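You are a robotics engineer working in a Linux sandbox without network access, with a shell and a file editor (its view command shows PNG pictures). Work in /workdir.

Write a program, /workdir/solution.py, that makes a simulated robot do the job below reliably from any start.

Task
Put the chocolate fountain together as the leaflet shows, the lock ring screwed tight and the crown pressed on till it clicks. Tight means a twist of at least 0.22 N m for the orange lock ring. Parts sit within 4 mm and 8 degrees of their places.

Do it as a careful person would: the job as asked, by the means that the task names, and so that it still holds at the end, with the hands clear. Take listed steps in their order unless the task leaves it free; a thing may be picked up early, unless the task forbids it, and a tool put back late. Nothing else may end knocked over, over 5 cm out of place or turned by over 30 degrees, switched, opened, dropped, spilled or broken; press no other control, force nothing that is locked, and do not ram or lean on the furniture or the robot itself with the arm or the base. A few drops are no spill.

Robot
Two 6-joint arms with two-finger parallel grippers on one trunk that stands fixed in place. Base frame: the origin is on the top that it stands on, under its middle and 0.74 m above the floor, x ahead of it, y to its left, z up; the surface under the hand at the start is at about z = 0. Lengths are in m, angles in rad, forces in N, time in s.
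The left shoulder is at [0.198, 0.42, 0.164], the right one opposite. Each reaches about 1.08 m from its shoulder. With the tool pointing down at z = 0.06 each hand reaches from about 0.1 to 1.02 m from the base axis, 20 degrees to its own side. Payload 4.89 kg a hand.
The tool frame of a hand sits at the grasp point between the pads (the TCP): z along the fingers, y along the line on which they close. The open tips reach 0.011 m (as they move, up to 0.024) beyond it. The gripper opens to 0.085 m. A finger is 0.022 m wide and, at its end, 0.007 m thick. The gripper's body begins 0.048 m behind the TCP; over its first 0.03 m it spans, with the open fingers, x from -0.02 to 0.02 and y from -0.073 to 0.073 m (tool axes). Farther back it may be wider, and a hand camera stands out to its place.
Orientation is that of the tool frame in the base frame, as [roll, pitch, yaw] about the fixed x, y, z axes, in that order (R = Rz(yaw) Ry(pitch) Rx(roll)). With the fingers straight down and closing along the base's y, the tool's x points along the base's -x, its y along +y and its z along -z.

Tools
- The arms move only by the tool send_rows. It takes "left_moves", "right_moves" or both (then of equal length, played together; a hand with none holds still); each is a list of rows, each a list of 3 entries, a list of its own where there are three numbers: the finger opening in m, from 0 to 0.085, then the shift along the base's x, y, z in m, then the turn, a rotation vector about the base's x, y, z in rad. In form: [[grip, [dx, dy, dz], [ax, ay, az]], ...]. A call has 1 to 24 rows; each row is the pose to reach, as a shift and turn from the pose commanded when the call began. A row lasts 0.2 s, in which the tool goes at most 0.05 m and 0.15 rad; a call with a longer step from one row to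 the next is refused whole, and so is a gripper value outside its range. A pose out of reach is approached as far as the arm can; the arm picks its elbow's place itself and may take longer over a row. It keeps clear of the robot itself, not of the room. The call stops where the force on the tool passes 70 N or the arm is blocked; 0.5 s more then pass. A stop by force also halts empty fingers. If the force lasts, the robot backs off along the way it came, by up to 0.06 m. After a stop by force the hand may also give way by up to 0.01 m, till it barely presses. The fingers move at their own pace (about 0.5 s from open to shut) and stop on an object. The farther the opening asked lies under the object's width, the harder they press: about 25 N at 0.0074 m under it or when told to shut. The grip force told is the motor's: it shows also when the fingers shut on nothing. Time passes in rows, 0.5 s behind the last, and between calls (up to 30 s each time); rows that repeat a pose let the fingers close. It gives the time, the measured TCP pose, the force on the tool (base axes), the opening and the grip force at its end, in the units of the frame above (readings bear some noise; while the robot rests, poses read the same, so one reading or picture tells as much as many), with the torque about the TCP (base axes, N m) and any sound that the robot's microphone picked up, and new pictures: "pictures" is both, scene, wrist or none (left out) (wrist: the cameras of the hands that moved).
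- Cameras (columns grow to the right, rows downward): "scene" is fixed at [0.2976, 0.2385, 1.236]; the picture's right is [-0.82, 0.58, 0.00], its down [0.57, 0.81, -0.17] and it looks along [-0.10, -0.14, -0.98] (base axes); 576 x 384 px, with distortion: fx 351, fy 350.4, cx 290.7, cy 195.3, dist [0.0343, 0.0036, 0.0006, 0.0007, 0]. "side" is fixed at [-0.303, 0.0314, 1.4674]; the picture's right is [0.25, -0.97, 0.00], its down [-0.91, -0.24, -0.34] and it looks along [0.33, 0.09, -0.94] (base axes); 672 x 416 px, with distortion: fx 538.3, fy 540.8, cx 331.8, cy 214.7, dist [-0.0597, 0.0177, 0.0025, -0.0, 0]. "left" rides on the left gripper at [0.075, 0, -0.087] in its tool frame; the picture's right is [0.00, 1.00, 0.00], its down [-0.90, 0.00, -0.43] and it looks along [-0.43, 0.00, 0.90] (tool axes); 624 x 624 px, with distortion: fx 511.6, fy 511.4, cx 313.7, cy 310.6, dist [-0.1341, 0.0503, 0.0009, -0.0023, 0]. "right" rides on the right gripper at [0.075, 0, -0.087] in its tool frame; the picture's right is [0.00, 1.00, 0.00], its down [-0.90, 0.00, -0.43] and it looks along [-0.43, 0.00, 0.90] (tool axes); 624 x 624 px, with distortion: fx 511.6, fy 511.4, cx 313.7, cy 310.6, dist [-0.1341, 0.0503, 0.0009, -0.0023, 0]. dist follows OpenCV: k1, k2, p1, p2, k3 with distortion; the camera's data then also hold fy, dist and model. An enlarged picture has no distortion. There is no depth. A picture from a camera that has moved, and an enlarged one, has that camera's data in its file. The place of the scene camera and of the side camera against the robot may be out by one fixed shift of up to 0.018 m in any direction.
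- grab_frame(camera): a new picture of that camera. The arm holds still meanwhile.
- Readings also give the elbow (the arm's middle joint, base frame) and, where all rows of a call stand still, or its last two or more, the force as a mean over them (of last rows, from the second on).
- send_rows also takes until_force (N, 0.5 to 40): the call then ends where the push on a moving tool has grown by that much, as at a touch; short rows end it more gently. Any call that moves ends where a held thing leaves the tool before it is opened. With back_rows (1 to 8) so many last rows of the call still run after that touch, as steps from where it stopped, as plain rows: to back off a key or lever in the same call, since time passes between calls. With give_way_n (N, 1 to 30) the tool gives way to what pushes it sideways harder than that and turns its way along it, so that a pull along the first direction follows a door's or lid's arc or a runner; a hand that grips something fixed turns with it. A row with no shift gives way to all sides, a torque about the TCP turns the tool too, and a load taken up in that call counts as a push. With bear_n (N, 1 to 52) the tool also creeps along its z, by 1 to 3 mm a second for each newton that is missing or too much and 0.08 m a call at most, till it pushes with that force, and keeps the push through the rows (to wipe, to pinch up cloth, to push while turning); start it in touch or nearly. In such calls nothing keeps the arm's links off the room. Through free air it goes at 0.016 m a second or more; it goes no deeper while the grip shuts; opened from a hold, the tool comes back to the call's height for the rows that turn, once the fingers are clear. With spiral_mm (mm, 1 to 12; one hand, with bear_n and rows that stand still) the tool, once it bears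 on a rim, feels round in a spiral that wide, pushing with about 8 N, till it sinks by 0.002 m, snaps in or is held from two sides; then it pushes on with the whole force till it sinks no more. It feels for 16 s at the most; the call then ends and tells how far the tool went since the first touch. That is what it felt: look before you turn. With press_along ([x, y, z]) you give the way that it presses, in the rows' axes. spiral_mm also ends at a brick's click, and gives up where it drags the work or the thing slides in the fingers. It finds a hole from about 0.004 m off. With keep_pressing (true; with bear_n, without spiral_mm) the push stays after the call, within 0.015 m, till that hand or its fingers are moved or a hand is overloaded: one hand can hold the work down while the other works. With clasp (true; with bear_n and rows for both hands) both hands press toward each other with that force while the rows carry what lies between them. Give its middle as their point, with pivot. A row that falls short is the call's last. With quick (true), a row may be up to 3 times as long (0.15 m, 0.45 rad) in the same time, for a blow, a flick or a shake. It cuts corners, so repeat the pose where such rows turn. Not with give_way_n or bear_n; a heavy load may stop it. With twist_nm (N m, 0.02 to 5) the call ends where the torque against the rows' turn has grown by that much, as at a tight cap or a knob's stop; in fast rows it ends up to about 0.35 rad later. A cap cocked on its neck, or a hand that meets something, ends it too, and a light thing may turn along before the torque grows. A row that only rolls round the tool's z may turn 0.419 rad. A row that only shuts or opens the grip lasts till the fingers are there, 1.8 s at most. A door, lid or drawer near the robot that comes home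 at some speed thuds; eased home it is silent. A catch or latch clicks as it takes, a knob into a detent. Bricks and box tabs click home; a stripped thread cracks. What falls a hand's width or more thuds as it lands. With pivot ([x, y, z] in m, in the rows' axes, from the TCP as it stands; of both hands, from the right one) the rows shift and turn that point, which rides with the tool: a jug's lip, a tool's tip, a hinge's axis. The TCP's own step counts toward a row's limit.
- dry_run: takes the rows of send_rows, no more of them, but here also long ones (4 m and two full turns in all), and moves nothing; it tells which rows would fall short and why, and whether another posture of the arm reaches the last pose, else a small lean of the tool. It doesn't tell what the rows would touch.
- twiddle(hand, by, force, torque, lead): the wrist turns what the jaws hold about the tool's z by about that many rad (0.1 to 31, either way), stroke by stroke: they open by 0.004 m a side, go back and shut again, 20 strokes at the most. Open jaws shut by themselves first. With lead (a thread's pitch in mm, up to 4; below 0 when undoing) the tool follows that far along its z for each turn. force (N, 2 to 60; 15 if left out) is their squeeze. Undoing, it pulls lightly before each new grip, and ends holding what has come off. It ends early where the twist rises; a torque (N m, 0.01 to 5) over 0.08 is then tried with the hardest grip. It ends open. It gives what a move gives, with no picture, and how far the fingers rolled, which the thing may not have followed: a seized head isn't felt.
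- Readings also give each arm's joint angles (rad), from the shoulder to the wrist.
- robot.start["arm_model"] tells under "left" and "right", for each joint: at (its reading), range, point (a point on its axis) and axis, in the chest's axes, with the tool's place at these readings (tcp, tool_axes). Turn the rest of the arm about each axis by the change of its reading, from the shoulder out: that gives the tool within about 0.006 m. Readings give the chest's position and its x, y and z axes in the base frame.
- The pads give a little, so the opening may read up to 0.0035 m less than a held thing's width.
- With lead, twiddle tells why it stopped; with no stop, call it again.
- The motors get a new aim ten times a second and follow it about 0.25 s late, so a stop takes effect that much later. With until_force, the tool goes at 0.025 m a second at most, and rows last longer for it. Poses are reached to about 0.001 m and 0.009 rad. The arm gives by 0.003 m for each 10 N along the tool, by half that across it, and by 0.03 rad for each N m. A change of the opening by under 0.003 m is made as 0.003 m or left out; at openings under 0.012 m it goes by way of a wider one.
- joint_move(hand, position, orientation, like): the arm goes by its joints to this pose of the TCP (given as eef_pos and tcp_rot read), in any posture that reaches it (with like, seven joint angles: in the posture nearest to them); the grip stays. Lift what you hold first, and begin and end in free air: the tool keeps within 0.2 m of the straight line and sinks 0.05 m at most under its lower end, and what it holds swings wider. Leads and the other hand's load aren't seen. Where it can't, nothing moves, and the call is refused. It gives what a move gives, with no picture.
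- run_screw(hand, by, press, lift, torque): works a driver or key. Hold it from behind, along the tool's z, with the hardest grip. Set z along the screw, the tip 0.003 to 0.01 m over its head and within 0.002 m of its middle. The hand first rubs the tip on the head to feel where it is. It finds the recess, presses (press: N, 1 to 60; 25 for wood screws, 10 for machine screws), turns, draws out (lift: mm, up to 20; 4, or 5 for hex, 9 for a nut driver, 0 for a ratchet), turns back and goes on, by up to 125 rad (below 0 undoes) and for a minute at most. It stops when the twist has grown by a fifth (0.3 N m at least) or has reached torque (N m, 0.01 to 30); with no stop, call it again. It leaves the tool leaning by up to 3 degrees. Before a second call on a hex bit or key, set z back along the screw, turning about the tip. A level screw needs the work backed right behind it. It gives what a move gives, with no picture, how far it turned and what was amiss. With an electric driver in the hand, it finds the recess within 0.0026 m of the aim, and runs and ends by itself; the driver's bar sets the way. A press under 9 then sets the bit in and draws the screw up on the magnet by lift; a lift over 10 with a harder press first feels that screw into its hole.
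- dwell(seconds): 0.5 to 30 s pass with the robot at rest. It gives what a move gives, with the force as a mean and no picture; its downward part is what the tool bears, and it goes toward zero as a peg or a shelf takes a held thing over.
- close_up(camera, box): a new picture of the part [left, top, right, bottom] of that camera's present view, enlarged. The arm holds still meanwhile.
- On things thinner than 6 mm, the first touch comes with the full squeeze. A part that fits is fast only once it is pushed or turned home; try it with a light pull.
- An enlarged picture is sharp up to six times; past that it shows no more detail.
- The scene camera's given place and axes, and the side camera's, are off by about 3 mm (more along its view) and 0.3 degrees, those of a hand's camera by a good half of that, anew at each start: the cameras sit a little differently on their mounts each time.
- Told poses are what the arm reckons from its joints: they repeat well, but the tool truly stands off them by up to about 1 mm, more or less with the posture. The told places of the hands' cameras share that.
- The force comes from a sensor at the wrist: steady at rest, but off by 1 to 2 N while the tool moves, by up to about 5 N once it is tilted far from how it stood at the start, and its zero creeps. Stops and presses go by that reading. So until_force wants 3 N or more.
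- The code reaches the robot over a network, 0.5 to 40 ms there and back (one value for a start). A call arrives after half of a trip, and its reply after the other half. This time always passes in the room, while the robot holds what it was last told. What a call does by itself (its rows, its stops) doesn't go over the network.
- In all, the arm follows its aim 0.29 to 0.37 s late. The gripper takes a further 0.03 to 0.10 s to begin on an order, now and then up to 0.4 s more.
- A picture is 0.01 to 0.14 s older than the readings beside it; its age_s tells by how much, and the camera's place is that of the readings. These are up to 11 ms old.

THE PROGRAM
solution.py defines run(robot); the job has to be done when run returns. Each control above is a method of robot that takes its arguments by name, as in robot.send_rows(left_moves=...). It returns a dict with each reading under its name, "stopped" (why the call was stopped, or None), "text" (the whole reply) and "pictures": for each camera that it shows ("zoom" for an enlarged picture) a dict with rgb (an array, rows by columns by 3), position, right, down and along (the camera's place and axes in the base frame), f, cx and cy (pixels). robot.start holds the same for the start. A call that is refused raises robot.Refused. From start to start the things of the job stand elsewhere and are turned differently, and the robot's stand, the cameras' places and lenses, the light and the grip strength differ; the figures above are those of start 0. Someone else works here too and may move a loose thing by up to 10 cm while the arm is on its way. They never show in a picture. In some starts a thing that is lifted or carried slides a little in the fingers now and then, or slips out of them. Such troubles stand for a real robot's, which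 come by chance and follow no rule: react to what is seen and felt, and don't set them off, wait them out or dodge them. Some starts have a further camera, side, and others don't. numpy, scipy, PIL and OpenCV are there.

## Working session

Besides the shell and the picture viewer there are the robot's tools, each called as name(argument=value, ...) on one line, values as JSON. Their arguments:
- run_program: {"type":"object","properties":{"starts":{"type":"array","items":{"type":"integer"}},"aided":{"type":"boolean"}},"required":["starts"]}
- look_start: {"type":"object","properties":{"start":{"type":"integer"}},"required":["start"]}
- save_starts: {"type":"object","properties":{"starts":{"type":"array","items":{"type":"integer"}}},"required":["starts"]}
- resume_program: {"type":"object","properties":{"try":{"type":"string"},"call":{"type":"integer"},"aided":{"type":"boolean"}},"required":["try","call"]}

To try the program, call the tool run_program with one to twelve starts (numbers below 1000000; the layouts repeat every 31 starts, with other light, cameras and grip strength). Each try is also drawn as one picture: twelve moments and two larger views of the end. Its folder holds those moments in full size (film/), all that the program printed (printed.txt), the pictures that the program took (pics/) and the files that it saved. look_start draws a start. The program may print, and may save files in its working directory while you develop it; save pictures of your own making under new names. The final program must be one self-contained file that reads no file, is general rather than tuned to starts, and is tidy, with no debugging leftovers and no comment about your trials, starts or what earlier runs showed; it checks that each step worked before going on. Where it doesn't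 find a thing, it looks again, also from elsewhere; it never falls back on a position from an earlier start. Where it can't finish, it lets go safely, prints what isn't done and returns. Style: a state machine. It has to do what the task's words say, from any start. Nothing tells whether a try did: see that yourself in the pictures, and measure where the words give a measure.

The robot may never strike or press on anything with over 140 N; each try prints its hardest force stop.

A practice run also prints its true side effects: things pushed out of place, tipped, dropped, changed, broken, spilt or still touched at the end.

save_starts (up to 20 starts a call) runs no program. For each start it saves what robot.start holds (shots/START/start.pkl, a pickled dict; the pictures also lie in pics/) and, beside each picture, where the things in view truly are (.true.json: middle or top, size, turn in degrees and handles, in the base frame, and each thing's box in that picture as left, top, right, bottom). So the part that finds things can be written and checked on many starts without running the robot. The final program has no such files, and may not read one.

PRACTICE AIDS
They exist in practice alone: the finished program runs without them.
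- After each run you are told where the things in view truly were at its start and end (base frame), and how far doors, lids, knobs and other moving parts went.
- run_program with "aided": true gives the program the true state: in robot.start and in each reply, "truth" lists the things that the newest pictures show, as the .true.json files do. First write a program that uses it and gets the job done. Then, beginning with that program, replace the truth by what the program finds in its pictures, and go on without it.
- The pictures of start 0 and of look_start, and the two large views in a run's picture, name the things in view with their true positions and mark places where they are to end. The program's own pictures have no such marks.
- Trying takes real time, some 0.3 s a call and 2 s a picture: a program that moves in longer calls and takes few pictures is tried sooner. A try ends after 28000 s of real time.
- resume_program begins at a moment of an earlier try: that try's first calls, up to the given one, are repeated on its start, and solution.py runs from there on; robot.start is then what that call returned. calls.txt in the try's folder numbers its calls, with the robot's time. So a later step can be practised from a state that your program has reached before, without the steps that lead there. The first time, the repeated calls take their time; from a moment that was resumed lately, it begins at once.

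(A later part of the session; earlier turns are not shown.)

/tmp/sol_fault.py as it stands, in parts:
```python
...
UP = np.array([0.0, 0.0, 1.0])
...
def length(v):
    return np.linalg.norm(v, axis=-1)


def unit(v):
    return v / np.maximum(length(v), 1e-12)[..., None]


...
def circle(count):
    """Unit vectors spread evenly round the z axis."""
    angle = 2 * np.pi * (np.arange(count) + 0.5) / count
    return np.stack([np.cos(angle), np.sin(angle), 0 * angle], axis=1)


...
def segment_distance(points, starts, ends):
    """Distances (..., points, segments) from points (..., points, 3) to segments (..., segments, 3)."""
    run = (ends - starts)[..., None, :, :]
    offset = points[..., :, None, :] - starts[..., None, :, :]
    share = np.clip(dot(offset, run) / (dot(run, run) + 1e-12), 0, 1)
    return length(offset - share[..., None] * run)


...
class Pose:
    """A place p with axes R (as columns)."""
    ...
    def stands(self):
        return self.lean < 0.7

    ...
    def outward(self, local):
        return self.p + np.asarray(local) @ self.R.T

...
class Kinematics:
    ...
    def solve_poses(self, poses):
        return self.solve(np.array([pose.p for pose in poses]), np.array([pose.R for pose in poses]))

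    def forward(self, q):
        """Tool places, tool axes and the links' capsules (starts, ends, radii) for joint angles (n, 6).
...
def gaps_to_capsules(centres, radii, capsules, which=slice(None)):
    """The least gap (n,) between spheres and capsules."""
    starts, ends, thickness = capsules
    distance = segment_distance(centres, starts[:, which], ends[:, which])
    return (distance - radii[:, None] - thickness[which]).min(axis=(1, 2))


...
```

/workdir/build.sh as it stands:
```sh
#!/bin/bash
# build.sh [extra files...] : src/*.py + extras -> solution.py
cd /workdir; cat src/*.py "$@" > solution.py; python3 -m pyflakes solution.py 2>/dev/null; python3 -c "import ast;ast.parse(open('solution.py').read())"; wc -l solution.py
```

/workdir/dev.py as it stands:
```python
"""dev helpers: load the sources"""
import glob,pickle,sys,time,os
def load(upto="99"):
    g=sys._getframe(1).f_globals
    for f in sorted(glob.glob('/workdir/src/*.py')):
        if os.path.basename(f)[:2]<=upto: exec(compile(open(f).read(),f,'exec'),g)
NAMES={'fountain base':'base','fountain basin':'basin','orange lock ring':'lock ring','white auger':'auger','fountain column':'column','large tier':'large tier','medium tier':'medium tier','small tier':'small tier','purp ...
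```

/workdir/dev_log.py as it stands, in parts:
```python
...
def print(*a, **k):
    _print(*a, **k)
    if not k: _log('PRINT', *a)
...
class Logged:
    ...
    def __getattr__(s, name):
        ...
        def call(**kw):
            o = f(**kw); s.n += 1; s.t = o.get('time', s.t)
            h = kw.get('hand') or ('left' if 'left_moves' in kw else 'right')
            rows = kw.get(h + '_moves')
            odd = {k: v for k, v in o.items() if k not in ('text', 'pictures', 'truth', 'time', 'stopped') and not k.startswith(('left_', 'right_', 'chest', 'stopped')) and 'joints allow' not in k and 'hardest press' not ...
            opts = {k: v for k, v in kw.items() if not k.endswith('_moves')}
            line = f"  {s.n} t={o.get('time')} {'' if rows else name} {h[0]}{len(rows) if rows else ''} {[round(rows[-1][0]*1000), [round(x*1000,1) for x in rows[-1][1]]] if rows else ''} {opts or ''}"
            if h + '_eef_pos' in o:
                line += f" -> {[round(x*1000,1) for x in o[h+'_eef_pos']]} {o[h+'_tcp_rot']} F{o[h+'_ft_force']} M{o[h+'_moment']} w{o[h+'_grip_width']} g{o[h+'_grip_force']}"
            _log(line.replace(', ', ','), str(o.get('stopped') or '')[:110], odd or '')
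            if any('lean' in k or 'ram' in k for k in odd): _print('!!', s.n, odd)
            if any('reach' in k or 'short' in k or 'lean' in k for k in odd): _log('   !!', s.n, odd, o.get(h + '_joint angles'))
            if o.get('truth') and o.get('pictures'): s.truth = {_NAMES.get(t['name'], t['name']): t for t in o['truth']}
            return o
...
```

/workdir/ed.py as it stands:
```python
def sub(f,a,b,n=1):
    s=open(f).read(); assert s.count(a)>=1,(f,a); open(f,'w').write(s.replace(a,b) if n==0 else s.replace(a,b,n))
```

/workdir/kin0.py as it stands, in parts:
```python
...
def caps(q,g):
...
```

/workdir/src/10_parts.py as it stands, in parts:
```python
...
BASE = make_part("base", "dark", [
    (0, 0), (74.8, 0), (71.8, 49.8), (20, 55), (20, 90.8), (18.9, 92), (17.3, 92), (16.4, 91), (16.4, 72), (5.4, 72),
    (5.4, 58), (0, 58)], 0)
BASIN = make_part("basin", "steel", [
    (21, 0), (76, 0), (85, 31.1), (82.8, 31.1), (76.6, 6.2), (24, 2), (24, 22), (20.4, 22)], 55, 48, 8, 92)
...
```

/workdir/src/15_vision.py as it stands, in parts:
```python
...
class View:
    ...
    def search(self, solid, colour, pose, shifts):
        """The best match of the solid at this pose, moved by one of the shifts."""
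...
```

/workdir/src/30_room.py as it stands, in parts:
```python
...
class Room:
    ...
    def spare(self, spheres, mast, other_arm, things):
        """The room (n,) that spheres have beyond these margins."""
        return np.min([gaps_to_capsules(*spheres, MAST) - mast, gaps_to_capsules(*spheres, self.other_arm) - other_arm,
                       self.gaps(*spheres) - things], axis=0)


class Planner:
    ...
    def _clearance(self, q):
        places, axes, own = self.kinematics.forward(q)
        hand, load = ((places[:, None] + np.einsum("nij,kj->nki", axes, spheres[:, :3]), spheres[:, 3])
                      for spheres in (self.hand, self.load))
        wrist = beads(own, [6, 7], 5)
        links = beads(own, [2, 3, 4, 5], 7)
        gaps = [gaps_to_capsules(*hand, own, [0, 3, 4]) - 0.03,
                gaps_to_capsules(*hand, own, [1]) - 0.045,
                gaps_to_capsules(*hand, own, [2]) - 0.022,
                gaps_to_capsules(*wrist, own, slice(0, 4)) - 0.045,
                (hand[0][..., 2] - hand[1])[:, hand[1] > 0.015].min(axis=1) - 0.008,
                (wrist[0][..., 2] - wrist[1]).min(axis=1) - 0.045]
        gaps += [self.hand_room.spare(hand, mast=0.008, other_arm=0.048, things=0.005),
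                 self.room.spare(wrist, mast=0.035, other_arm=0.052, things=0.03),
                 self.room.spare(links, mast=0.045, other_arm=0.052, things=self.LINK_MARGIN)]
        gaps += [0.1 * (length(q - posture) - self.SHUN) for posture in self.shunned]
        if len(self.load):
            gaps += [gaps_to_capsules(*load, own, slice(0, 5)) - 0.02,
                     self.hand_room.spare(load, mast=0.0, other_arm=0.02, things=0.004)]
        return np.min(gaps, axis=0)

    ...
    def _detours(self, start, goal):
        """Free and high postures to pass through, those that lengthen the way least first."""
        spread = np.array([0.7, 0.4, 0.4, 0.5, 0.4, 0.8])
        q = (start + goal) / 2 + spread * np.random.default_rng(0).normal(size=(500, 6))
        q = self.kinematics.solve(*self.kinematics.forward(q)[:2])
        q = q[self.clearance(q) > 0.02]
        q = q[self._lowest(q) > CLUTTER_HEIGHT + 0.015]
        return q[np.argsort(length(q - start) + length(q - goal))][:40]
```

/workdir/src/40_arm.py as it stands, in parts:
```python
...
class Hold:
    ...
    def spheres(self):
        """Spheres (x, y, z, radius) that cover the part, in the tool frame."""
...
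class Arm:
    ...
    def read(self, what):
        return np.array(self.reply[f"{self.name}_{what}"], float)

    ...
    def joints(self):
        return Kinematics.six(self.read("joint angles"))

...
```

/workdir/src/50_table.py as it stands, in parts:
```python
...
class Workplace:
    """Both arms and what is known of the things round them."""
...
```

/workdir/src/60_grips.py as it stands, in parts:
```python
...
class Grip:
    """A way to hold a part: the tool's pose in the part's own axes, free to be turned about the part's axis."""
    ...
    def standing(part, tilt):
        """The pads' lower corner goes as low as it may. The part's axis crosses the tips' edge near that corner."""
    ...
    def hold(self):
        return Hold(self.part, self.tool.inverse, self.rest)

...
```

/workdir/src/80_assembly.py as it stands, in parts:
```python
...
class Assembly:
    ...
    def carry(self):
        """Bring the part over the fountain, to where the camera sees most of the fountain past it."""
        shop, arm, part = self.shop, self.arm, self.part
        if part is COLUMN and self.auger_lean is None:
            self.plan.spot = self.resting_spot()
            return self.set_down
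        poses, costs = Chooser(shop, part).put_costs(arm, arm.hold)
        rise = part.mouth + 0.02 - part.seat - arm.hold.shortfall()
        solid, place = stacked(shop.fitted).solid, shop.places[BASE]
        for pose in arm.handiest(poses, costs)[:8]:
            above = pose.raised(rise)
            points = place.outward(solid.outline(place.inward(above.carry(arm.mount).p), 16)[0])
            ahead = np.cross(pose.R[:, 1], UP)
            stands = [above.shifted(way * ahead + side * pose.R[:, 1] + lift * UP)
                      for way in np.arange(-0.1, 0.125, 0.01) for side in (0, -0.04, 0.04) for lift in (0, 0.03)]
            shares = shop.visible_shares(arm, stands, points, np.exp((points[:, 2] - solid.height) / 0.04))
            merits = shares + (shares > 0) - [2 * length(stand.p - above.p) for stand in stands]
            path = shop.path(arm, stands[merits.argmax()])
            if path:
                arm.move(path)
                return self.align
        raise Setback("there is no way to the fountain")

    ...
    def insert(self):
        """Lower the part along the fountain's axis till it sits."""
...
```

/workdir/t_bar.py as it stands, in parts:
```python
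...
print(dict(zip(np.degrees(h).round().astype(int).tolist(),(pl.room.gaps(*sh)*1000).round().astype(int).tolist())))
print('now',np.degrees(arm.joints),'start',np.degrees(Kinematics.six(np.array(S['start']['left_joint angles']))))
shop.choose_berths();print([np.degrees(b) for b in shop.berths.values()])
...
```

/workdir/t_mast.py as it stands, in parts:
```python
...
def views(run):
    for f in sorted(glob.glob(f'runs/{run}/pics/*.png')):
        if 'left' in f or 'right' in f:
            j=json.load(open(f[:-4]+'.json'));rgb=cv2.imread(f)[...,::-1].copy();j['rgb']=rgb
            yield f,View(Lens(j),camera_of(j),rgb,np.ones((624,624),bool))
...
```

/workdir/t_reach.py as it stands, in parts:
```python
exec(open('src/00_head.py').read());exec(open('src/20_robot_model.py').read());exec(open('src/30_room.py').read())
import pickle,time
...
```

```bash
cd /workdir; sed -n 60,140p src/20_robot_model.py; grep -B12 -A3 leant runs/046_start13/log.txt | cut -c1-200 | head -30
```

```text
    def six(values):
        """The robot tells of seven joints, of which the third is fixed."""
        return np.delete(np.array(values, float), 2, axis=0)

    def _heading(self, q1):
        ahead = np.stack([np.cos(q1), self.mirror * np.sin(q1), 0 * q1], axis=-1)
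        return ahead, self.mirror * np.cross(UP, ahead)

    def solve(self, places, axes):
        """Joint angles (n, 6) for tool poses; a row is NaN where its pose is out of reach."""
        tool_x, tool_z = axes[..., 0], axes[..., 2]
        wrist = places - HAND_LENGTH * tool_z - self.foot
        with np.errstate(invalid="ignore"):
            q1 = np.arctan2(self.mirror * wrist[:, 1], wrist[:, 0]) - np.arcsin(WRIST_SIDE / length(wrist[:, :2]))
            ahead, side = self._heading(q1)
            dip = np.arctan2(-dot(tool_z, ahead), -tool_z[..., 2])
            link = np.cos(dip)[:, None] * ahead - np.sin(dip)[:, None] * UP
            out = dot(wrist, ahead) - WRIST_LINK * np.cos(dip)
            high = wrist[:, 2] - SHOULDER_HEIGHT + WRIST_LINK * np.sin(dip)
            q3 = np.arccos((out ** 2 + high ** 2 - UPPER_ARM ** 2 - FOREARM ** 2) / (2 * UPPER_ARM * FOREARM))
            q2 = np.arctan2(out, high) - np.arctan2(FOREARM * np.sin(q3), UPPER_ARM + FOREARM * np.cos(q3))
            q5 = np.arccos(dot(tool_z, side))
            q6 = np.arctan2(-self.mirror * dot(tool_x, np.cross(tool_z, link)), -dot(tool_x, link))
        q = np.stack([q1, q2, q3, q2 + q3 - dip, q5, q6], axis=1)
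        usable = np.all((q > self.limits[:, 0] + JOINT_MARGIN) & (q < self.limits[:, 1] - JOINT_MARGIN), axis=1)
        usable &= (length(wrist[:, :2]) > WRIST_SIDE + 0.012) & (q3 > 0.25) & (np.abs(q5 - np.pi / 2) < 1.25)
        q[~usable] = np.nan
        return q

    def solve_poses(self, poses):
        return self.solve(np.array([pose.p for pose in poses]), np.array([pose.R for pose in poses]))

    def forward(self, q):
        """Tool places, tool axes and the links' capsules (starts, ends, radii) for joint angles (n, 6).

        The capsules are: foot, base, shoulder, upper arm, forearm, elbow and the two wrist links.
        """
        q1, q2, q3, q4, q5, q6 = (q[:, [i]] for i in range(6))
        ahead, side = self._heading(q1[:, 0])
        foot = self.foot + 0 * ahead
        shoulder = foot + SHOULDER_HEIGHT * UP
        elbow = shoulder + UPPER_ARM * (np.sin(q2) * ahead + np.cos(q2) * UP)
        wrist = elbow + FOREARM * (np.sin(q2 + q3) * ahead + np.cos(q2 + q3) * UP)
        dip = q2 + q3 - q4
        link = np.cos(dip) * ahead - np.sin(dip) * UP
        tool_z = np.cos(q5) * side - np.sin(q5) * (np.sin(dip) * ahead + np.cos(dip) * UP)
        tool_x = -np.cos(q6) * link - self.mirror * np.sin(q6) * np.cross(tool_z, link)
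        knee = wrist + WRIST_SIDE * side
        places = knee + WRIST_LINK * link + HAND_LENGTH * tool_z
        capsules = [(foot, foot + 0.02 * UP, 0.075), (foot + 0.06 * UP, foot + 0.184 * UP, 0.06),
                    (shoulder + 0.038 * side, shoulder + 0.158 * side, 0.06),
                    (shoulder + 0.138 * side, elbow + 0.138 * side, 0.05),
                    (elbow + 0.007 * side, wrist + 0.007 * side, 0.038),
                    (elbow + 0.02 * side, elbow + 0.155 * side, 0.06),
                    (wrist - 0.013 * side, wrist + 0.127 * side, 0.04),
                    (knee - 0.01 * link, knee + 0.11 * link, 0.04)]
        starts, ends, radii = zip(*capsules)
        axes = np.stack([tool_x, np.cross(tool_z, tool_x), tool_z], axis=2)
        return places, axes, (np.stack(starts, axis=1), np.stack(ends, axis=1), np.array(radii))


def beads(capsules, which, count):
    """Spheres strung along some of the capsules: centres (n, spheres, 3) and radii."""
    starts, ends, radii = capsules
    share = np.linspace(0, 1, count)[None, None, :, None]
    centres = starts[:, which, None] * (1 - share) + ends[:, which, None] * share
    return centres.reshape(len(starts), -1, 3), np.repeat(radii[which], count)


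def gaps_to_capsules(centres, radii, capsules, which=slice(None)):
    """The least gap (n,) between spheres and capsules."""
    starts, ends, thickness = capsules
    distance = segment_distance(centres, starts[:, which], ends[:, which])
    return (distance - radii[:, None] - thickness[which]).min(axis=(1, 2))


def screened(eye, points, centres, radii):
    """Does one of the spheres lie between the eye and each of the points?"""
    along = unit(points - eye) @ (centres - eye).T
    near = dot(centres - eye, centres - eye) - along ** 2 < radii ** 2
    return np.any(near & (along > 0) & (along < length(points - eye)[:, None]), axis=1)
  123 t=376.5  l5 [70,[1.6,-1.6,-52.8]]  -> [237.0,-100.7,79.8] [3.14,-0.646,-2.876] F[0.0,1.8,-2.3] M[-0.23,0.18,0.17] w0.0699 g0.0  
  124 t=378.9  l9 [70,[0.1,0.2,-31.9]] {'until_force': 5} -> [237.3,-100.5,47.6] [3.14,-0.646,-2.876] F[1.0,1.4,-3.4] M[-0.22,0.37,0.09] w0.0699 g0.0  
  125 t=379.7  l1 [70,[0.0,0.0,0.0]] {'pictures': 'wrist'} -> [237.2,-100.5,47.6] [3.14,-0.646,-2.876] F[1.0,1.5,-3.3] M[-0.22,0.36,0.09] w0.0699 g0.0  
   fit#37 locate_resting large tier e=0.95 c=0.83 d=0.12 p=[ 229.8 -102.7   -0. ] moved=[-0.  -0.2 -0.1] lean=0.0 true_err [ 0.8  0.3 -0. ] tilt 0
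== grasp large tier t=379.7 call=125 cpu=70 
  126 t=381.4  l2 [0,[0.0,0.0,0.0]]  -> [237.3,-100.4,47.8] [3.14,-0.644,-2.876] F[0.9,1.5,-2.9] M[-0.13,0.3,0.05] w0.0452 g39.6  
  127 t=383.4  l7 [0,[0.0,0.0,35.0]]  -> [237.0,-100.2,82.9] [3.14,-0.644,-2.876] F[0.5,1.9,-4.2] M[-0.32,0.3,0.11] w0.0452 g38.6  
  128 t=385.0  l5 [0,[0.3,-0.2,49.9]]  -> [237.2,-100.8,132.5] [3.14,-0.644,-2.876] F[-0.4,2.1,-4.5] M[-0.32,0.21,0.17] w0.0452 g39.5  
  129 t=388.5  l13 [0,[55.3,-58.5,197.7]]  -> [292.5,-159.4,330.1] [2.931,0.194,-1.934] F[0.5,0.1,-3.2] M[0.03,0.07,0.02] w0.0452 g39.9  
  130 t=391.7  l13 [0,[113.5,61.9,-248.0]]  -> [406.8,-97.0,82.2] [-3.14,1.248,-1.44] F[3.0,-1.1,-4.7] M[0.57,0.16,0.42] w0.0452 g39.7  
  131 t=393.0  l2 [70,[0.0,0.0,0.0]]  -> [406.8,-97.0,82.3] [-3.14,1.248,-1.442] F[2.9,-0.8,-3.5] M[0.55,0.16,0.39] w0.0695 g0.3  
  132 t=394.2  l3 [70,[0.0,0.0,0.0]]  -> [406.8,-97.0,82.2] [-3.14,1.248,-1.442] F[3.1,-1.0,-3.5] M[0.58,0.15,0.41] w0.0695 g0.1  
  133 t=396.2  l13 [70,[6.0,-47.0,75.9]]  -> [408.3,-118.7,118.4] [-3.138,1.245,-1.442] F[2.5,-0.3,-5.2] M[0.77,0.17,0.37] w0.0695 g0.1  {'left hand out of reach, approached as far as the arm can': 'r
   !! 133 {'left hand out of reach, approached as far as the arm can': 'row 7 (row 7: joint 3 at its end (1 is at the shoulder); short by 0.007 m and 0.0 rad)', 'the left forearm leant on something, u
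  134 t=397.5  l3 [70,[0.2,8.0,-14.1]]  -> [409.4,-109.6,103.7] [-3.14,1.248,-1.443] F[2.1,-0.6,-4.4] M[0.67,0.14,0.33] w0.0695 g0.0  {'the left forearm leant on something, up to 6 N': ''}
   !! 134 {'the left forearm leant on something, up to 6 N': ''} [0.949, 1.29, 0.0, 0.302, 0.384, 2.039, 2.972]
PRINT large tier: the left arm fell short of its aim
== recover large tier t=397.5 call=134 cpu=70 
  135 t=398.7  l3 [70,[0.0,0.0,12.3]]  -> [409.4,-110.1,116.4] [3.141,1.246,-1.443] F[2.8,-0.6,-4.1] M[0.62,0.16,0.38] w0.0695 g0.0  
```

```bash
cd /workdir; grep -E '^  6[01] ' runs/060_start29/log.txt | cut -c1-140; for f in runs/0[45]*_start29/log.txt; do echo $f; awk '/== carry basin/{exit} /^  [0-9]+ t=[0-9.]+ +l[0-9]/{l=$0} END{print l}' $f | cut -c1-120;  awk '/== carry basin/{f=1} f&&n++<3' $f | cut -c1-120 | tail -2; done
cat > t_touch.py <<'EOF'
from dev import *;load('80')
np.set_printoptions(suppress=True,precision=3,linewidth=200)
S=pickle.load(open('shots/29/start.pkl','rb'))
class R: start=S
shop=Workplace(R);L,Rr=shop.arms
def put(arm,p,r,w):
    pose=Pose(np.array(p)/1000,Rotation.from_euler('xyz',r).as_matrix());q=arm.kinematics.solve_poses([pose])[0]
    arm.reply=dict(arm.reply);arm.reply.update({arm.name+'_eef_pos':pose.p,arm.name+'_tcp_rot':r,arm.name+'_joint angles':np.insert(q,2,0),arm.name+'_grip_width':w});return pose
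put(L,[434.2,658.0,409.1],[3.139,0.003,-2.269],.078)
import re
l=[x for x in open('runs/060_start29/log.txt') if x.startswith('  61 ')][0]
m=re.search(r'-> (\[.*?\]) (\[.*?\])',l);put(Rr,eval(m[1]),eval(m[2]),.047)
shop.places={BASE:Pose(np.array([.0754,.1693,0]))};shop.bounds=np.array([[-1,-.72],[.9,1.]])
Rr.hold=Grip.standing(BASIN,np.radians(-28)).hold
goal=Pose(np.array([71.8,172.9,175.5])/1000,Rotation.from_euler('xyz',[-3.14,-0.489,2.347]).as_matrix())
path=shop.path(Rr,goal);caps=L.kinematics.forward(L.joints[None])[2];print(np.degrees(L.joints))
rim=np.vstack([r*circle(72)+z*UP for r,z in((.085,.031),(.076,0))])
for p in (path or [goal])[-22:]:
    s=Rr.hold.spheres();c=p.outward(s[:,:3])[None];pts=p.carry(Rr.hold.pose).outward(rim)[None]
    d=segment_distance(pts,caps[0][:,2:3],caps[1][:,2:3])[0,:,0];side=unit(caps[1][0,2]-caps[0][0,2]);w=pts[0,d.argmin()]-caps[1][0,2]
    print(p.p,[round(1000*gaps_to_capsules(c,s[:,3],caps,[k])[0]) for k in(1,2,3)],'true rim gap',round(1000*d.min()-60),'along',round(w@side*1000),'radial',round(1000*length(w-(w@side)*side)),'dz',round(w[2]*1000))
EOF
python3 t_touch.py
```

```text
  60 t=186.7  r7 [0,[0.0,0.0,35.0]]  -> [331.7,452.6,66.7] [3.138,-0.485,2.094] F[-1.0,0.0,-1.9] M[-0.06,-0.11,-0.08] w0.0477 g40.8  
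  61 t=188.4  r5 [0,[0.4,-0.5,50.4]]  -> [332.4,451.9,117.4] [3.138,-0.485,2.094] F[-0.4,0.4,-1.9] M[-0.11,-0.01,-0.05] w0.0477 g40.6  
runs/042_start29/log.txt
  73 t=258.8  l22 [72,[131.7,459.8,317.1]]  -> [435.0,657.9,408.5] [-3.14,-0.003,-2.269] F[-0.3,0.0,0.0] M[0.0,-0.04,0.0
  82 t=278.9  r19 [0,[-203.8,-62.1,27.8]]  -> [95.8,134.5,143.1] [3.138,0.155,-1.052] F[-0.1,0.7,-2.1] M[-0.09,0.0,-0.01
== align basin t=278.9 call=82 cpu=101 
runs/043_start29/log.txt
  81 t=290.3  l22 [72,[131.2,460.2,316.9]]  -> [434.3,658.0,409.0] [3.136,-0.004,-2.269] F[0.0,0.3,0.0] M[-0.03,-0.02,0.
  90 t=311.1  r21 [0,[-228.3,-32.3,27.9]]  -> [76.8,167.0,144.4] [3.135,-0.489,2.096] F[-0.3,0.7,-1.4] M[-0.17,-0.01,-0.
== align basin t=311.1 call=90 cpu=110 
runs/052_start29/log.txt
  72 t=264.5  l22 [72,[131.9,459.4,317.6]]  -> [434.9,657.6,409.1] [-3.14,0.0,-2.271] F[-0.4,0.5,0.5] M[-0.06,-0.08,0.0]
  81 t=285.3  r18 [0,[-228.2,-32.7,28.0]]  -> [77.1,167.0,144.9] [3.142,-0.492,2.099] F[-0.2,0.7,-1.2] M[-0.17,-0.01,-0.
== align basin t=285.3 call=81 cpu=121 
runs/053_start29/log.txt
  79 t=286.9  l17 [72,[-253.3,537.7,15.8]]  -> [434.4,657.3,408.4] [-3.14,0.002,-2.277] F[-0.1,0.1,0.2] M[0.0,-0.01,0.01
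  88 t=310.2  r21 [0,[-266.2,545.7,19.5]]  -> [73.1,176.7,144.1] [3.14,-0.314,1.831] F[0.3,0.1,-2.1] M[-0.04,0.07,-0.01]
== align basin t=310.2 call=88 cpu=128 
runs/054_start29/log.txt
  85 t=304.6  l17 [72,[-237.6,524.3,73.8]]  -> [433.9,657.2,409.1] [3.14,0.003,-2.274] F[0.2,-0.3,0.6] M[0.06,0.04,0.01]
  99 t=357.1  r21 [0,[-268.2,546.0,20.4]]  -> [69.8,174.9,143.2] [3.138,-0.312,2.358] F[0.1,0.1,-2.0] M[-0.03,0.03,-0.02
== align basin t=357.1 call=99 cpu=153 
[-49.96   -8.666  88.847  80.353  90.149   0.036]
[0.275 0.105 0.294] [241, 116, 101] true rim gap 121 along 136 radial 119 dz 98
[0.263 0.112 0.289] [229, 105, 89] true rim gap 110 along 123 radial 117 dz 93
[0.252 0.118 0.284] [217, 94, 78] true rim gap 99 along 112 radial 112 dz 89
[0.24  0.124 0.28 ] [205, 84, 68] true rim gap 89 along 102 radial 108 dz 85
[0.228 0.13  0.275] [192, 76, 59] true rim gap 79 along 93 radial 104 dz 80
[0.216 0.135 0.271] [180, 67, 51] true rim gap 70 along 79 radial 103 dz 76
[0.204 0.14  0.266] [169, 58, 44] true rim gap 62 along 70 radial 100 dz 71
[0.191 0.145 0.261] [158, 50, 36] true rim gap 54 along 61 radial 97 dz 67
[0.179 0.15  0.257] [148, 44, 29] true rim gap 48 along 53 radial 95 dz 62
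[0.166 0.154 0.252] [139, 40, 25] true rim gap 43 along 44 radial 93 dz 58
[0.153 0.158 0.248] [131, 35, 23] true rim gap 39 along 42 radial 89 dz 53
[0.14  0.161 0.243] [123, 31, 21] true rim gap 36 along 35 radial 90 dz 48
[0.126 0.164 0.238] [115, 30, 20] true rim gap 35 along 28 radial 91 dz 43
[0.113 0.167 0.234] [108, 31, 22] true rim gap 36 along 21 radial 94 dz 39
[0.099 0.169 0.229] [102, 31, 27] true rim gap 38 along 15 radial 97 dz 34
[0.086 0.171 0.225] [99, 34, 31] true rim gap 42 along 8 radial 102 dz 29
[0.072 0.173 0.22 ] [96, 39, 36] true rim gap 48 along 2 radial 108 dz 24
[0.072 0.173 0.22 ] [96, 39, 36] true rim gap 48 along 2 radial 108 dz 24
[0.072 0.173 0.209] [96, 36, 38] true rim gap 46 along 2 radial 106 dz 44
[0.072 0.173 0.198] [95, 33, 39] true rim gap 42 along 2 radial 102 dz 33
[0.072 0.173 0.187] [95, 32, 41] true rim gap 39 along 2 radial 99 dz 22
[0.072 0.173 0.175] [95, 32, 43] true rim gap 37 along 2 radial 97 dz 10
```

```bash
cd /workdir; cat t_plan.py; nproc
```

```text
"""plans for every part of every layout, from the truth; argv: [m<seed>] layouts  (m: the target is moved 4-10 cm before it is taken)"""
from dev import *;load('60')
import fake
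from multiprocessing import Pool
P={p.name:p for p in LEAFLET_ORDER}
A=pickle.load(open('allT.pkl','rb'))
def shop_for(k):
    T=A[k];f=fake.Fake(k,Kinematics);w=Workplace(f);w.table.bare[:]=True
    for n,t in T.items():
        if n in NAMES:
            p=P[NAMES[n]];c=np.array([*t['centre'][:2],0])
            w.places[p]=Pose(c+t['foot_top_z'][0]*UP) if not t['tilt'] else p.solid.lying(np.array([.44,-.9,0])).shifted(c)
    if k==17:w.places[RING]=Pose(np.array([.129,.564,0]))
    l=T['leaflet'];R=turn(np.radians(l['yaw']+90)*UP);w.leaflet=Pose(np.array([*l['centre'][:2],0])-R@[.0965,0,0],R)
    for n in ('drying block','milk pan','leaflet'):
        if n not in T: continue
        t=T[n];q=Pose(np.array([*t['centre'][:2],0]),turn(np.radians(t['yaw'])*UP)).inward(w.table.points)
        w.table.bare&=~((abs(q[...,0])<t['size'][0]/2)&(abs(q[...,1])<t['size'][1]/2))
    w.bounds=np.array([[-1,-.75],[.78,.84]])
    return w
def displace(w,part,rng):
    if part is AUGER or w.places[part].p[2]>0.003 or w.places[part].lean>1: return
    for _ in range(100):
        a=rng.uniform(0,6.3);p=w.places[part].p+rng.uniform(.04,.1)*np.array([np.cos(a),np.sin(a),0]);r=part.solid.radius
        posts=np.vstack([w.posts([part]),[[.06,.42,.08,0],[.06,-.42,.08,0],[0,0,.06,0]]])
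        if (length(posts[:,:2]-p[:2])-posts[:,2]).min()>r+.015 and p[0]>0 and -.55<p[1]<.7 and w.table.at(w.table.bare,p+(r+.015)*circle(12)).all():
            w.places[part]=Pose(p);return
def one(job):
    k,seed=job
    w=shop_for(k);line=f'{k:2d}';t0=time.time();rng=np.random.default_rng([k,seed or 0]);moved=set()
    for a in w.arms+w.arms[:1]: w.choose_berths();w.park(a)
    while len(w.fitted)<9:
        turn_of=LEAFLET_ORDER[len(w.fitted)]
        if os.environ.get('PUT') and turn_of not in moved and turn_of.name[:3]==os.environ['PUT'].split()[0]: w.places[turn_of]=Pose(np.array([*map(float,os.environ['PUT'].split()[1:]),0]));moved.add(turn_of)
        if seed and turn_of not in moved: displace(w,turn_of,rng);moved.add(turn_of)
        try: plan=next_plan(w)
        except Setback as e: line+=f' | {turn_of.name[:3]} NONE {w.places[turn_of].p[:2].round(3)}';w.places.pop(turn_of);w.fitted.append(turn_of);continue
        part=plan.grip.part;c=Chooser(w,part)
        a=plan.arm;a.calibrated=True;w.park(w.other(a));a.set_grip(plan.grip.opening);w.travel(a,[plan.tool.raised(HOVER)])
        cost=c.take_costs(a,plan.grip,w.places[part])[1].min();a.move([plan.tool.shifted(c.lift(w.places[part])[-1])]);del w.places[part];a.hold=plan.grip.hold
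        poses,costs=c.put_costs(a,a.hold,plan.spot);o=np.argsort(costs);up=HOVER if plan.spot is not None else part.mouth+.02-poses[0].carry(a.hold.pose).p[2]
        a.set_grip(plan.grip.width);w.travel(a,[poses[i].raised(up) for i in o if costs[i]<9]);a.hold=None
        tilt=np.degrees(np.arctan2(plan.grip.tool.axis[0],-plan.grip.tool.axis[2]))
        b=np.degrees(w.berths[w.other(a)][0])
        line+=f' | {part.name[:3]} {a.name[0]}{tilt:+3.0f}'+(f' {cost:.1f}/{costs.min():.1f}' if cost+costs.min()>.9 else '')+(f' b{b:.0f}' if abs(b+50)>1 else '')+('' if plan.spot is None else f' via {plan.spot[:2].round(2)}')
        if plan.spot is None: w.fitted.append(part)
        else: w.places[part]=Pose(plan.spot)
    if not seed or 'NONE' in line or 'via' in line or os.environ.get('V'): print(line,f'{time.time()-t0:.0f}s',seed or '',flush=True)
def safe(job):
    try: one(job)
    except Exception as e:
        import traceback;print(job,'EXC',traceback.format_exc()[-400:])
if __name__=='__main__':
    seeds=[int(a[1:]) for a in sys.argv[1:] if a[0]=='m'] or [None]
    Pool(2).map(safe,[(k,s) for s in seeds for k in [int(a) for a in sys.argv[1:] if a[0]!='m'] or range(31)],1)
2
```

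```bash
cd /workdir; cp snap/cand_055.py solution.py; (time python3 t_plan.py > /tmp/plan_old.txt) 2>&1 | grep real; cat > /tmp/e.py <<'EOF'
from ed import sub
sub('src/30_room.py','''            gaps += [gaps_to_capsules(*load, own, slice(0, 5)) - 0.02,
                     self.hand_room.spare(load, mast=0.0, other_arm=0.02, things=0.004)]''','''            gaps += [gaps_to_capsules(*load, own, [0, 1, 4]) - 0.02,
                     gaps_to_capsules(*load, own, [2, 3]) - self.LINK_MARGIN,
                     self.hand_room.spare(load, mast=0.0, other_arm=self.LINK_MARGIN, things=0.004)]''')
EOF
PYTHONPATH=. python3 /tmp/e.py; (time python3 t_plan.py > /tmp/plan_new.txt) 2>&1 | grep real; diff <(sort -n /tmp/plan_old.txt | sed 's/ [0-9]*s $//') <(sort -n /tmp/plan_new.txt| sed 's/ [0-9]*s $//'); grep -c . /tmp/plan_new.txt; grep -E 'NONE|EXC' /tmp/plan_new.txt
```

```text
real	4m30.915s
real	4m39.513s
30c30
< 29 | loc l-42 via [0.45 0.  ] | bas r-28 | loc r -9 | aug r+20 | col r+20 | lar r-37 | med r-28 | sma r+20 | cro r+20
---
> 29 | loc l-42 via [0.45 0.  ] | bas l -9 b-20 | loc l -9 | aug l +9 | col l +9 | lar l-37 | med l +0 | sma r-28 b35 | cro r -9 b35
31
```

```bash
cd /workdir; cat > /tmp/e.py <<'EOF'
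from ed import sub
sub('src/30_room.py','''            gaps += [gaps_to_capsules(*load, own, [0, 1, 4]) - 0.02,
                     gaps_to_capsules(*load, own, [2, 3]) - self.LINK_MARGIN,
                     self.hand_room.spare(load, mast=0.0, other_arm=self.LINK_MARGIN, things=0.004)]''','''            gaps += [gaps_to_capsules(*load, own, slice(0, 5)) - 0.02,
                     self.hand_room.spare(load, mast=0.0, other_arm=0.02, things=0.004)]
            gaps += [gaps_to_capsules(*load, arm, [3]) - self.LINK_MARGIN for arm in (own, self.room.other_arm)]''')
EOF
PYTHONPATH=. python3 /tmp/e.py; python3 t_touch.py | cut -c1-70; python3 t_plan.py 29 10 13 18;  grep -E '^(29|10|13|18)' /tmp/plan_old.txt
```

```text
[-49.96   -8.666  88.847  80.353  90.149   0.036]
[0.072 0.173 0.175] [95, 32, 43] true rim gap 37 along 2 radial 97 dz 
10 | loc l-28 via [0.4  0.15] | bas l-18 | loc l -9 | aug l +9 | col l+20 | lar l-37 | med l -9 | sma r -9 b-5 | cro r -9 b-5 23s 
13 | bas l-28 | loc l-28 | aug l +9 | col l +9 | lar l-37 | med l -9 | sma r-28 | cro r -9 16s 
29 | loc l-42 via [0.45 0.  ] | bas l -9 b-20 | loc l -9 | aug l +9 | col l +9 | lar l-37 | med l +0 | sma r-28 b35 | cro r -9 b35 40s 
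18 | col r+60 1.0/0.0 via [0.5 0. ] | bas r -9 | loc r -9 | aug r +9 | col r +9 | lar r-37 | med r -9 | sma r-18 | cro l-28 20s 
10 | loc l-28 via [0.4  0.15] | bas l-18 | loc l -9 | aug l +9 | col l+20 | lar l-37 | med l -9 | sma r -9 b-5 | cro r -9 b-5 24s 
13 | bas l-28 | loc l-28 | aug l +9 | col l +9 | lar l-37 | med l -9 | sma r-28 | cro r -9 17s 
18 | col r+60 1.0/0.0 via [0.5 0. ] | bas r -9 | loc r -9 | aug r +9 | col r +9 | lar r-37 | med r -9 | sma r-18 | cro l-28 20s 
29 | loc l-42 via [0.45 0.  ] | bas r-28 | loc r -9 | aug r+20 | col r+20 | lar r-37 | med r-28 | sma r+20 | cro r+20 28s 
```

```bash
cd /workdir; cat > t_touch2.py <<'EOF'
from dev import *;load('80')
import re
exec(open('snap/src14/30_room.py').read()) if os.environ.get('OLD') else None
np.set_printoptions(suppress=True,precision=3,linewidth=200)
S=pickle.load(open('shots/29/start.pkl','rb'))
class R: start=S
shop=Workplace(R);L,Rr=shop.arms
def pose_of(l):
    m=re.search(r'-> (\[.*?\]) (\[.*?\])',l);return Pose(np.array(eval(m[1]))/1000,Rotation.from_euler('xyz',eval(m[2])).as_matrix())
def put(arm,pose,w):
    q=arm.kinematics.solve_poses([pose])[0]
    arm.reply=dict(arm.reply);arm.reply.update({arm.name+'_eef_pos':pose.p,arm.name+'_tcp_rot':Rotation.from_matrix(pose.R).as_euler('xyz'),arm.name+'_joint angles':np.insert(q,2,0),arm.name+'_grip_width':w})
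for f in sorted(glob.glob('runs/0[2-6]*/log.txt')):
    if int(f.split('start')[1][:-8])%31!=29: continue
    T=open(f).read().split('\n');i=next((i for i,l in enumerate(T) if l.startswith('== carry basin')),None)
    if i is None: continue
    j=next(k for k in range(i+1,len(T)) if T[k].startswith('=='));calls=[l for l in T[i:j] if re.match(r'  \d+ t=',l)]
    if not calls or not re.match(r'  \d+ t=\S+ +r',calls[-1]): print(f,'left/none');continue
    put(L,pose_of([l for l in T[:i] if re.match(r'  \d+ t=\S+ +l',l)][-1]),.078)
    a=pose_of([l for l in T[:i] if re.match(r'  \d+ t=\S+ +r',l)][-1]);put(Rr,a,.047);goal=pose_of(calls[-1])
    shop.places={BASE:Pose(np.array([.0744,.1715,0]))};shop.bounds=np.array([[-1,-.72],[.9,1.]])
    Rr.hold=Grip.standing(BASIN,np.radians(float(re.search(r'tilt (\S+)',[l for l in T[:i] if l.startswith('== approach')][-1])[1]))).hold
    path=shop.path(Rr,goal);caps=L.kinematics.forward(L.joints[None])[2];s=Rr.hold.spheres()
    g=[[round(1000*gaps_to_capsules(p.outward(s[:,:3])[None],s[:,3],caps,[k])[0]) for k in(2,3)] for p in path or [goal]]
    print(f,np.degrees(L.joints[0]).round(),a.p,goal.p,'path' if path else 'NO PATH',np.min(g,axis=0),'LEANT' if 'leant' in calls[-1] else '')
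EOF
OLD=1 python3 t_touch2.py; python3 t_touch2.py
```

```text
runs/020_start29/log.txt left/none
runs/027_start339/log.txt left/none
runs/028_start401/log.txt -50.0 [0.305 0.2   0.117] [0.072 0.176 0.174] path [21 32] 
runs/042_start29/log.txt -50.0 [0.3   0.196 0.115] [0.096 0.135 0.143] path [28 43] 
runs/043_start29/log.txt -50.0 [0.305 0.2   0.116] [0.077 0.167 0.144] path [21 20] 
runs/043_start401/log.txt -50.0 [0.304 0.201 0.118] [0.072 0.176 0.175] path [20 32] 
runs/052_start29/log.txt -50.0 [0.305 0.2   0.117] [0.077 0.167 0.145] path [21 29] 
runs/053_start29/log.txt -50.0 [ 0.339 -0.368  0.125] [0.073 0.177 0.144] path [24 39] 
runs/054_start29/log.txt -50.0 [ 0.339 -0.37   0.123] [0.07  0.175 0.143] path [32 33] 
runs/060_start29/log.txt -50.0 [0.332 0.452 0.117] [0.072 0.173 0.175] path [30 20] LEANT
runs/020_start29/log.txt left/none
runs/027_start339/log.txt left/none
runs/028_start401/log.txt -50.0 [0.305 0.2   0.117] [0.072 0.176 0.174] NO PATH [30 40] 
runs/042_start29/log.txt -50.0 [0.3   0.196 0.115] [0.096 0.135 0.143] path [28 43] 
runs/043_start29/log.txt -50.0 [0.305 0.2   0.116] [0.077 0.167 0.144] NO PATH [39 50] 
runs/043_start401/log.txt -50.0 [0.304 0.201 0.118] [0.072 0.176 0.175] NO PATH [30 40] 
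runs/052_start29/log.txt -50.0 [0.305 0.2   0.117] [0.077 0.167 0.145] NO PATH [39 50] 
runs/053_start29/log.txt -50.0 [ 0.339 -0.368  0.125] [0.073 0.177 0.144] path [24 39] 
runs/054_start29/log.txt -50.0 [ 0.339 -0.37   0.123] [0.07  0.175 0.143] path [32 33] 
runs/060_start29/log.txt -50.0 [0.332 0.452 0.117] [0.072 0.173 0.175] NO PATH [32 43] LEANT
```

```bash
cd /workdir; cp src/30_room.py /tmp/30_keep.py
try() { cp /tmp/30_keep.py src/30_room.py; PYTHONPATH=. python3 - "$1" "$2" "$3" <<'EOF'
import sys
from ed import sub
m,which,det=sys.argv[1:]
sub('src/30_room.py','arm, [3]) - self.LINK_MARGIN for',f'arm, {which}) - {m} for')
if det=='1':
    sub('src/30_room.py','''        return q[np.argsort(length(q - start) + length(q - goal))][:40]''','''        q = q[np.argsort(length(q - start) + length(q - goal))]
        return np.vstack([q[:40], q[40::4]])''')
EOF
echo "== $1 $2 $3"; ( time python3 t_touch2.py | grep -v none | sed 's/.*\] \(.*PATH\|path\)/\1/' | tr '\n' ';' ) 2>&1 | grep -v '^$\|user\|sys'; }
try 0.026 '[2,3]' 0; try 0.028 '[3]' 0;  try 0.033 '[3]' 1; try 0.027 '[2,3]' 1; cp /tmp/30_keep.py src/30_room.py
```

```text
== 0.026 [2,3] 0
NO PATH [30 40] ;path [28 43] ;NO PATH [39 50] ;NO PATH [30 40] ;NO PATH [39 50] ;NO PATH [33 46] ;path [32 33] ;NO PATH [32 43] LEANT;
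real	0m3.601s
== 0.028 [3] 0
NO PATH [30 40] ;path [28 43] ;path [21 37] ;NO PATH [30 40] ;path [21 37] ;path [24 39] ;path [32 33] ;NO PATH [32 43] LEANT;
real	0m3.684s
== 0.033 [3] 1
NO PATH [30 40] ;path [28 43] ;path [27 44] ;NO PATH [30 40] ;path [27 44] ;path [24 39] ;path [32 33] ;NO PATH [32 43] LEANT;
real	0m5.030s
== 0.027 [2,3] 1
NO PATH [30 40] ;path [28 43] ;NO PATH [39 50] ;NO PATH [30 40] ;NO PATH [39 50] ;NO PATH [33 46] ;path [32 33] ;NO PATH [32 43] LEANT;
real	0m3.957s
```

```bash
cd /workdir; cat > /tmp/e.py <<'EOF'
from ed import sub
sub('src/30_room.py','''            gaps += [gaps_to_capsules(*load, arm, [3]) - self.LINK_MARGIN for arm in (own, self.room.other_arm)]''','''            gaps += [gaps_to_capsules(*load, arm, [3]) - 0.03 for arm in (own, self.room.other_arm)]''')
sub('src/30_room.py','''        """Free and high postures to pass through, those that lengthen the way least first."""''','''        """Free and high postures to pass through: those that lengthen the way least, then some of the others."""''')
sub('src/30_room.py','''        return q[np.argsort(length(q - start) + length(q - goal))][:40]''','''        q = q[np.argsort(length(q - start) + length(q - goal))]
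        return np.vstack([q[:40], q[40::5]])''')
sub('src/80_assembly.py','''            path = shop.path(arm, stands[merits.argmax()])
''','''            path = shop.path(arm, stands[merits.argmax()]) or shop.path(arm, above)
''')
EOF
PYTHONPATH=. python3 /tmp/e.py; python3 t_touch2.py | grep -v none; python3 t_plan.py 29 10; V=1 python3 t_plan.py m1 m2 m3 m4 29
```

```text
runs/028_start401/log.txt -50.0 [0.305 0.2   0.117] [0.072 0.176 0.174] path [23 35] 
runs/042_start29/log.txt -50.0 [0.3   0.196 0.115] [0.096 0.135 0.143] path [28 43] 
runs/043_start29/log.txt -50.0 [0.305 0.2   0.116] [0.077 0.167 0.144] NO PATH [39 50] 
runs/043_start401/log.txt -50.0 [0.304 0.201 0.118] [0.072 0.176 0.175] path [23 35] 
runs/052_start29/log.txt -50.0 [0.305 0.2   0.117] [0.077 0.167 0.145] NO PATH [39 50] 
runs/053_start29/log.txt -50.0 [ 0.339 -0.368  0.125] [0.073 0.177 0.144] path [24 39] 
runs/054_start29/log.txt -50.0 [ 0.339 -0.37   0.123] [0.07  0.175 0.143] path [32 33] 
runs/060_start29/log.txt -50.0 [0.332 0.452 0.117] [0.072 0.173 0.175] NO PATH [32 43] LEANT
10 | loc l-28 via [0.4  0.15] | bas l-18 | loc l -9 | aug l +9 | col l+20 | lar l-37 | med l -9 | sma r -9 b-5 | cro r -9 b-5 23s 
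29 | loc l-42 via [0.45 0.  ] | bas l -9 b-20 | loc l -9 | aug l +9 | col l +9 | lar l-37 | med l +0 | sma r-28 b35 | cro r -9 b35 40s 
29 | loc l-42 via [0.45 0.  ] | bas l -9 b-20 | loc l-18 | aug l +9 | col l+20 | lar l-37 | med l -9 | sma r-18 b35 | cro r -9 b35 34s 2
29 | loc l-42 via [0.45 0.  ] | bas l -9 b-20 | loc l -9 | aug l +9 | col l +9 | lar l-37 | med r-18 b35 | sma r-18 b35 | cro r -9 b35 37s 1
29 | loc l-42 0.8/0.2 via [0.45 0.  ] | bas l-18 b-20 | loc l -9 | aug l +9 | col l +9 | lar l-37 | med r +9 b35 | sma r-18 b35 | cro r -9 b35 35s 3
29 | loc l+30 1.0/0.1 via [0.45 0.  ] | bas l -9 b-20 | loc l -9 | aug l +9 | col l +9 | lar l-37 | med l-18 | sma r-28 b35 | cro r -9 b35 32s 4
```

```bash
cd /workdir; ./build.sh dev_log.py; awk 'length>120' src/*.py
```

```text
2490 solution.py
```

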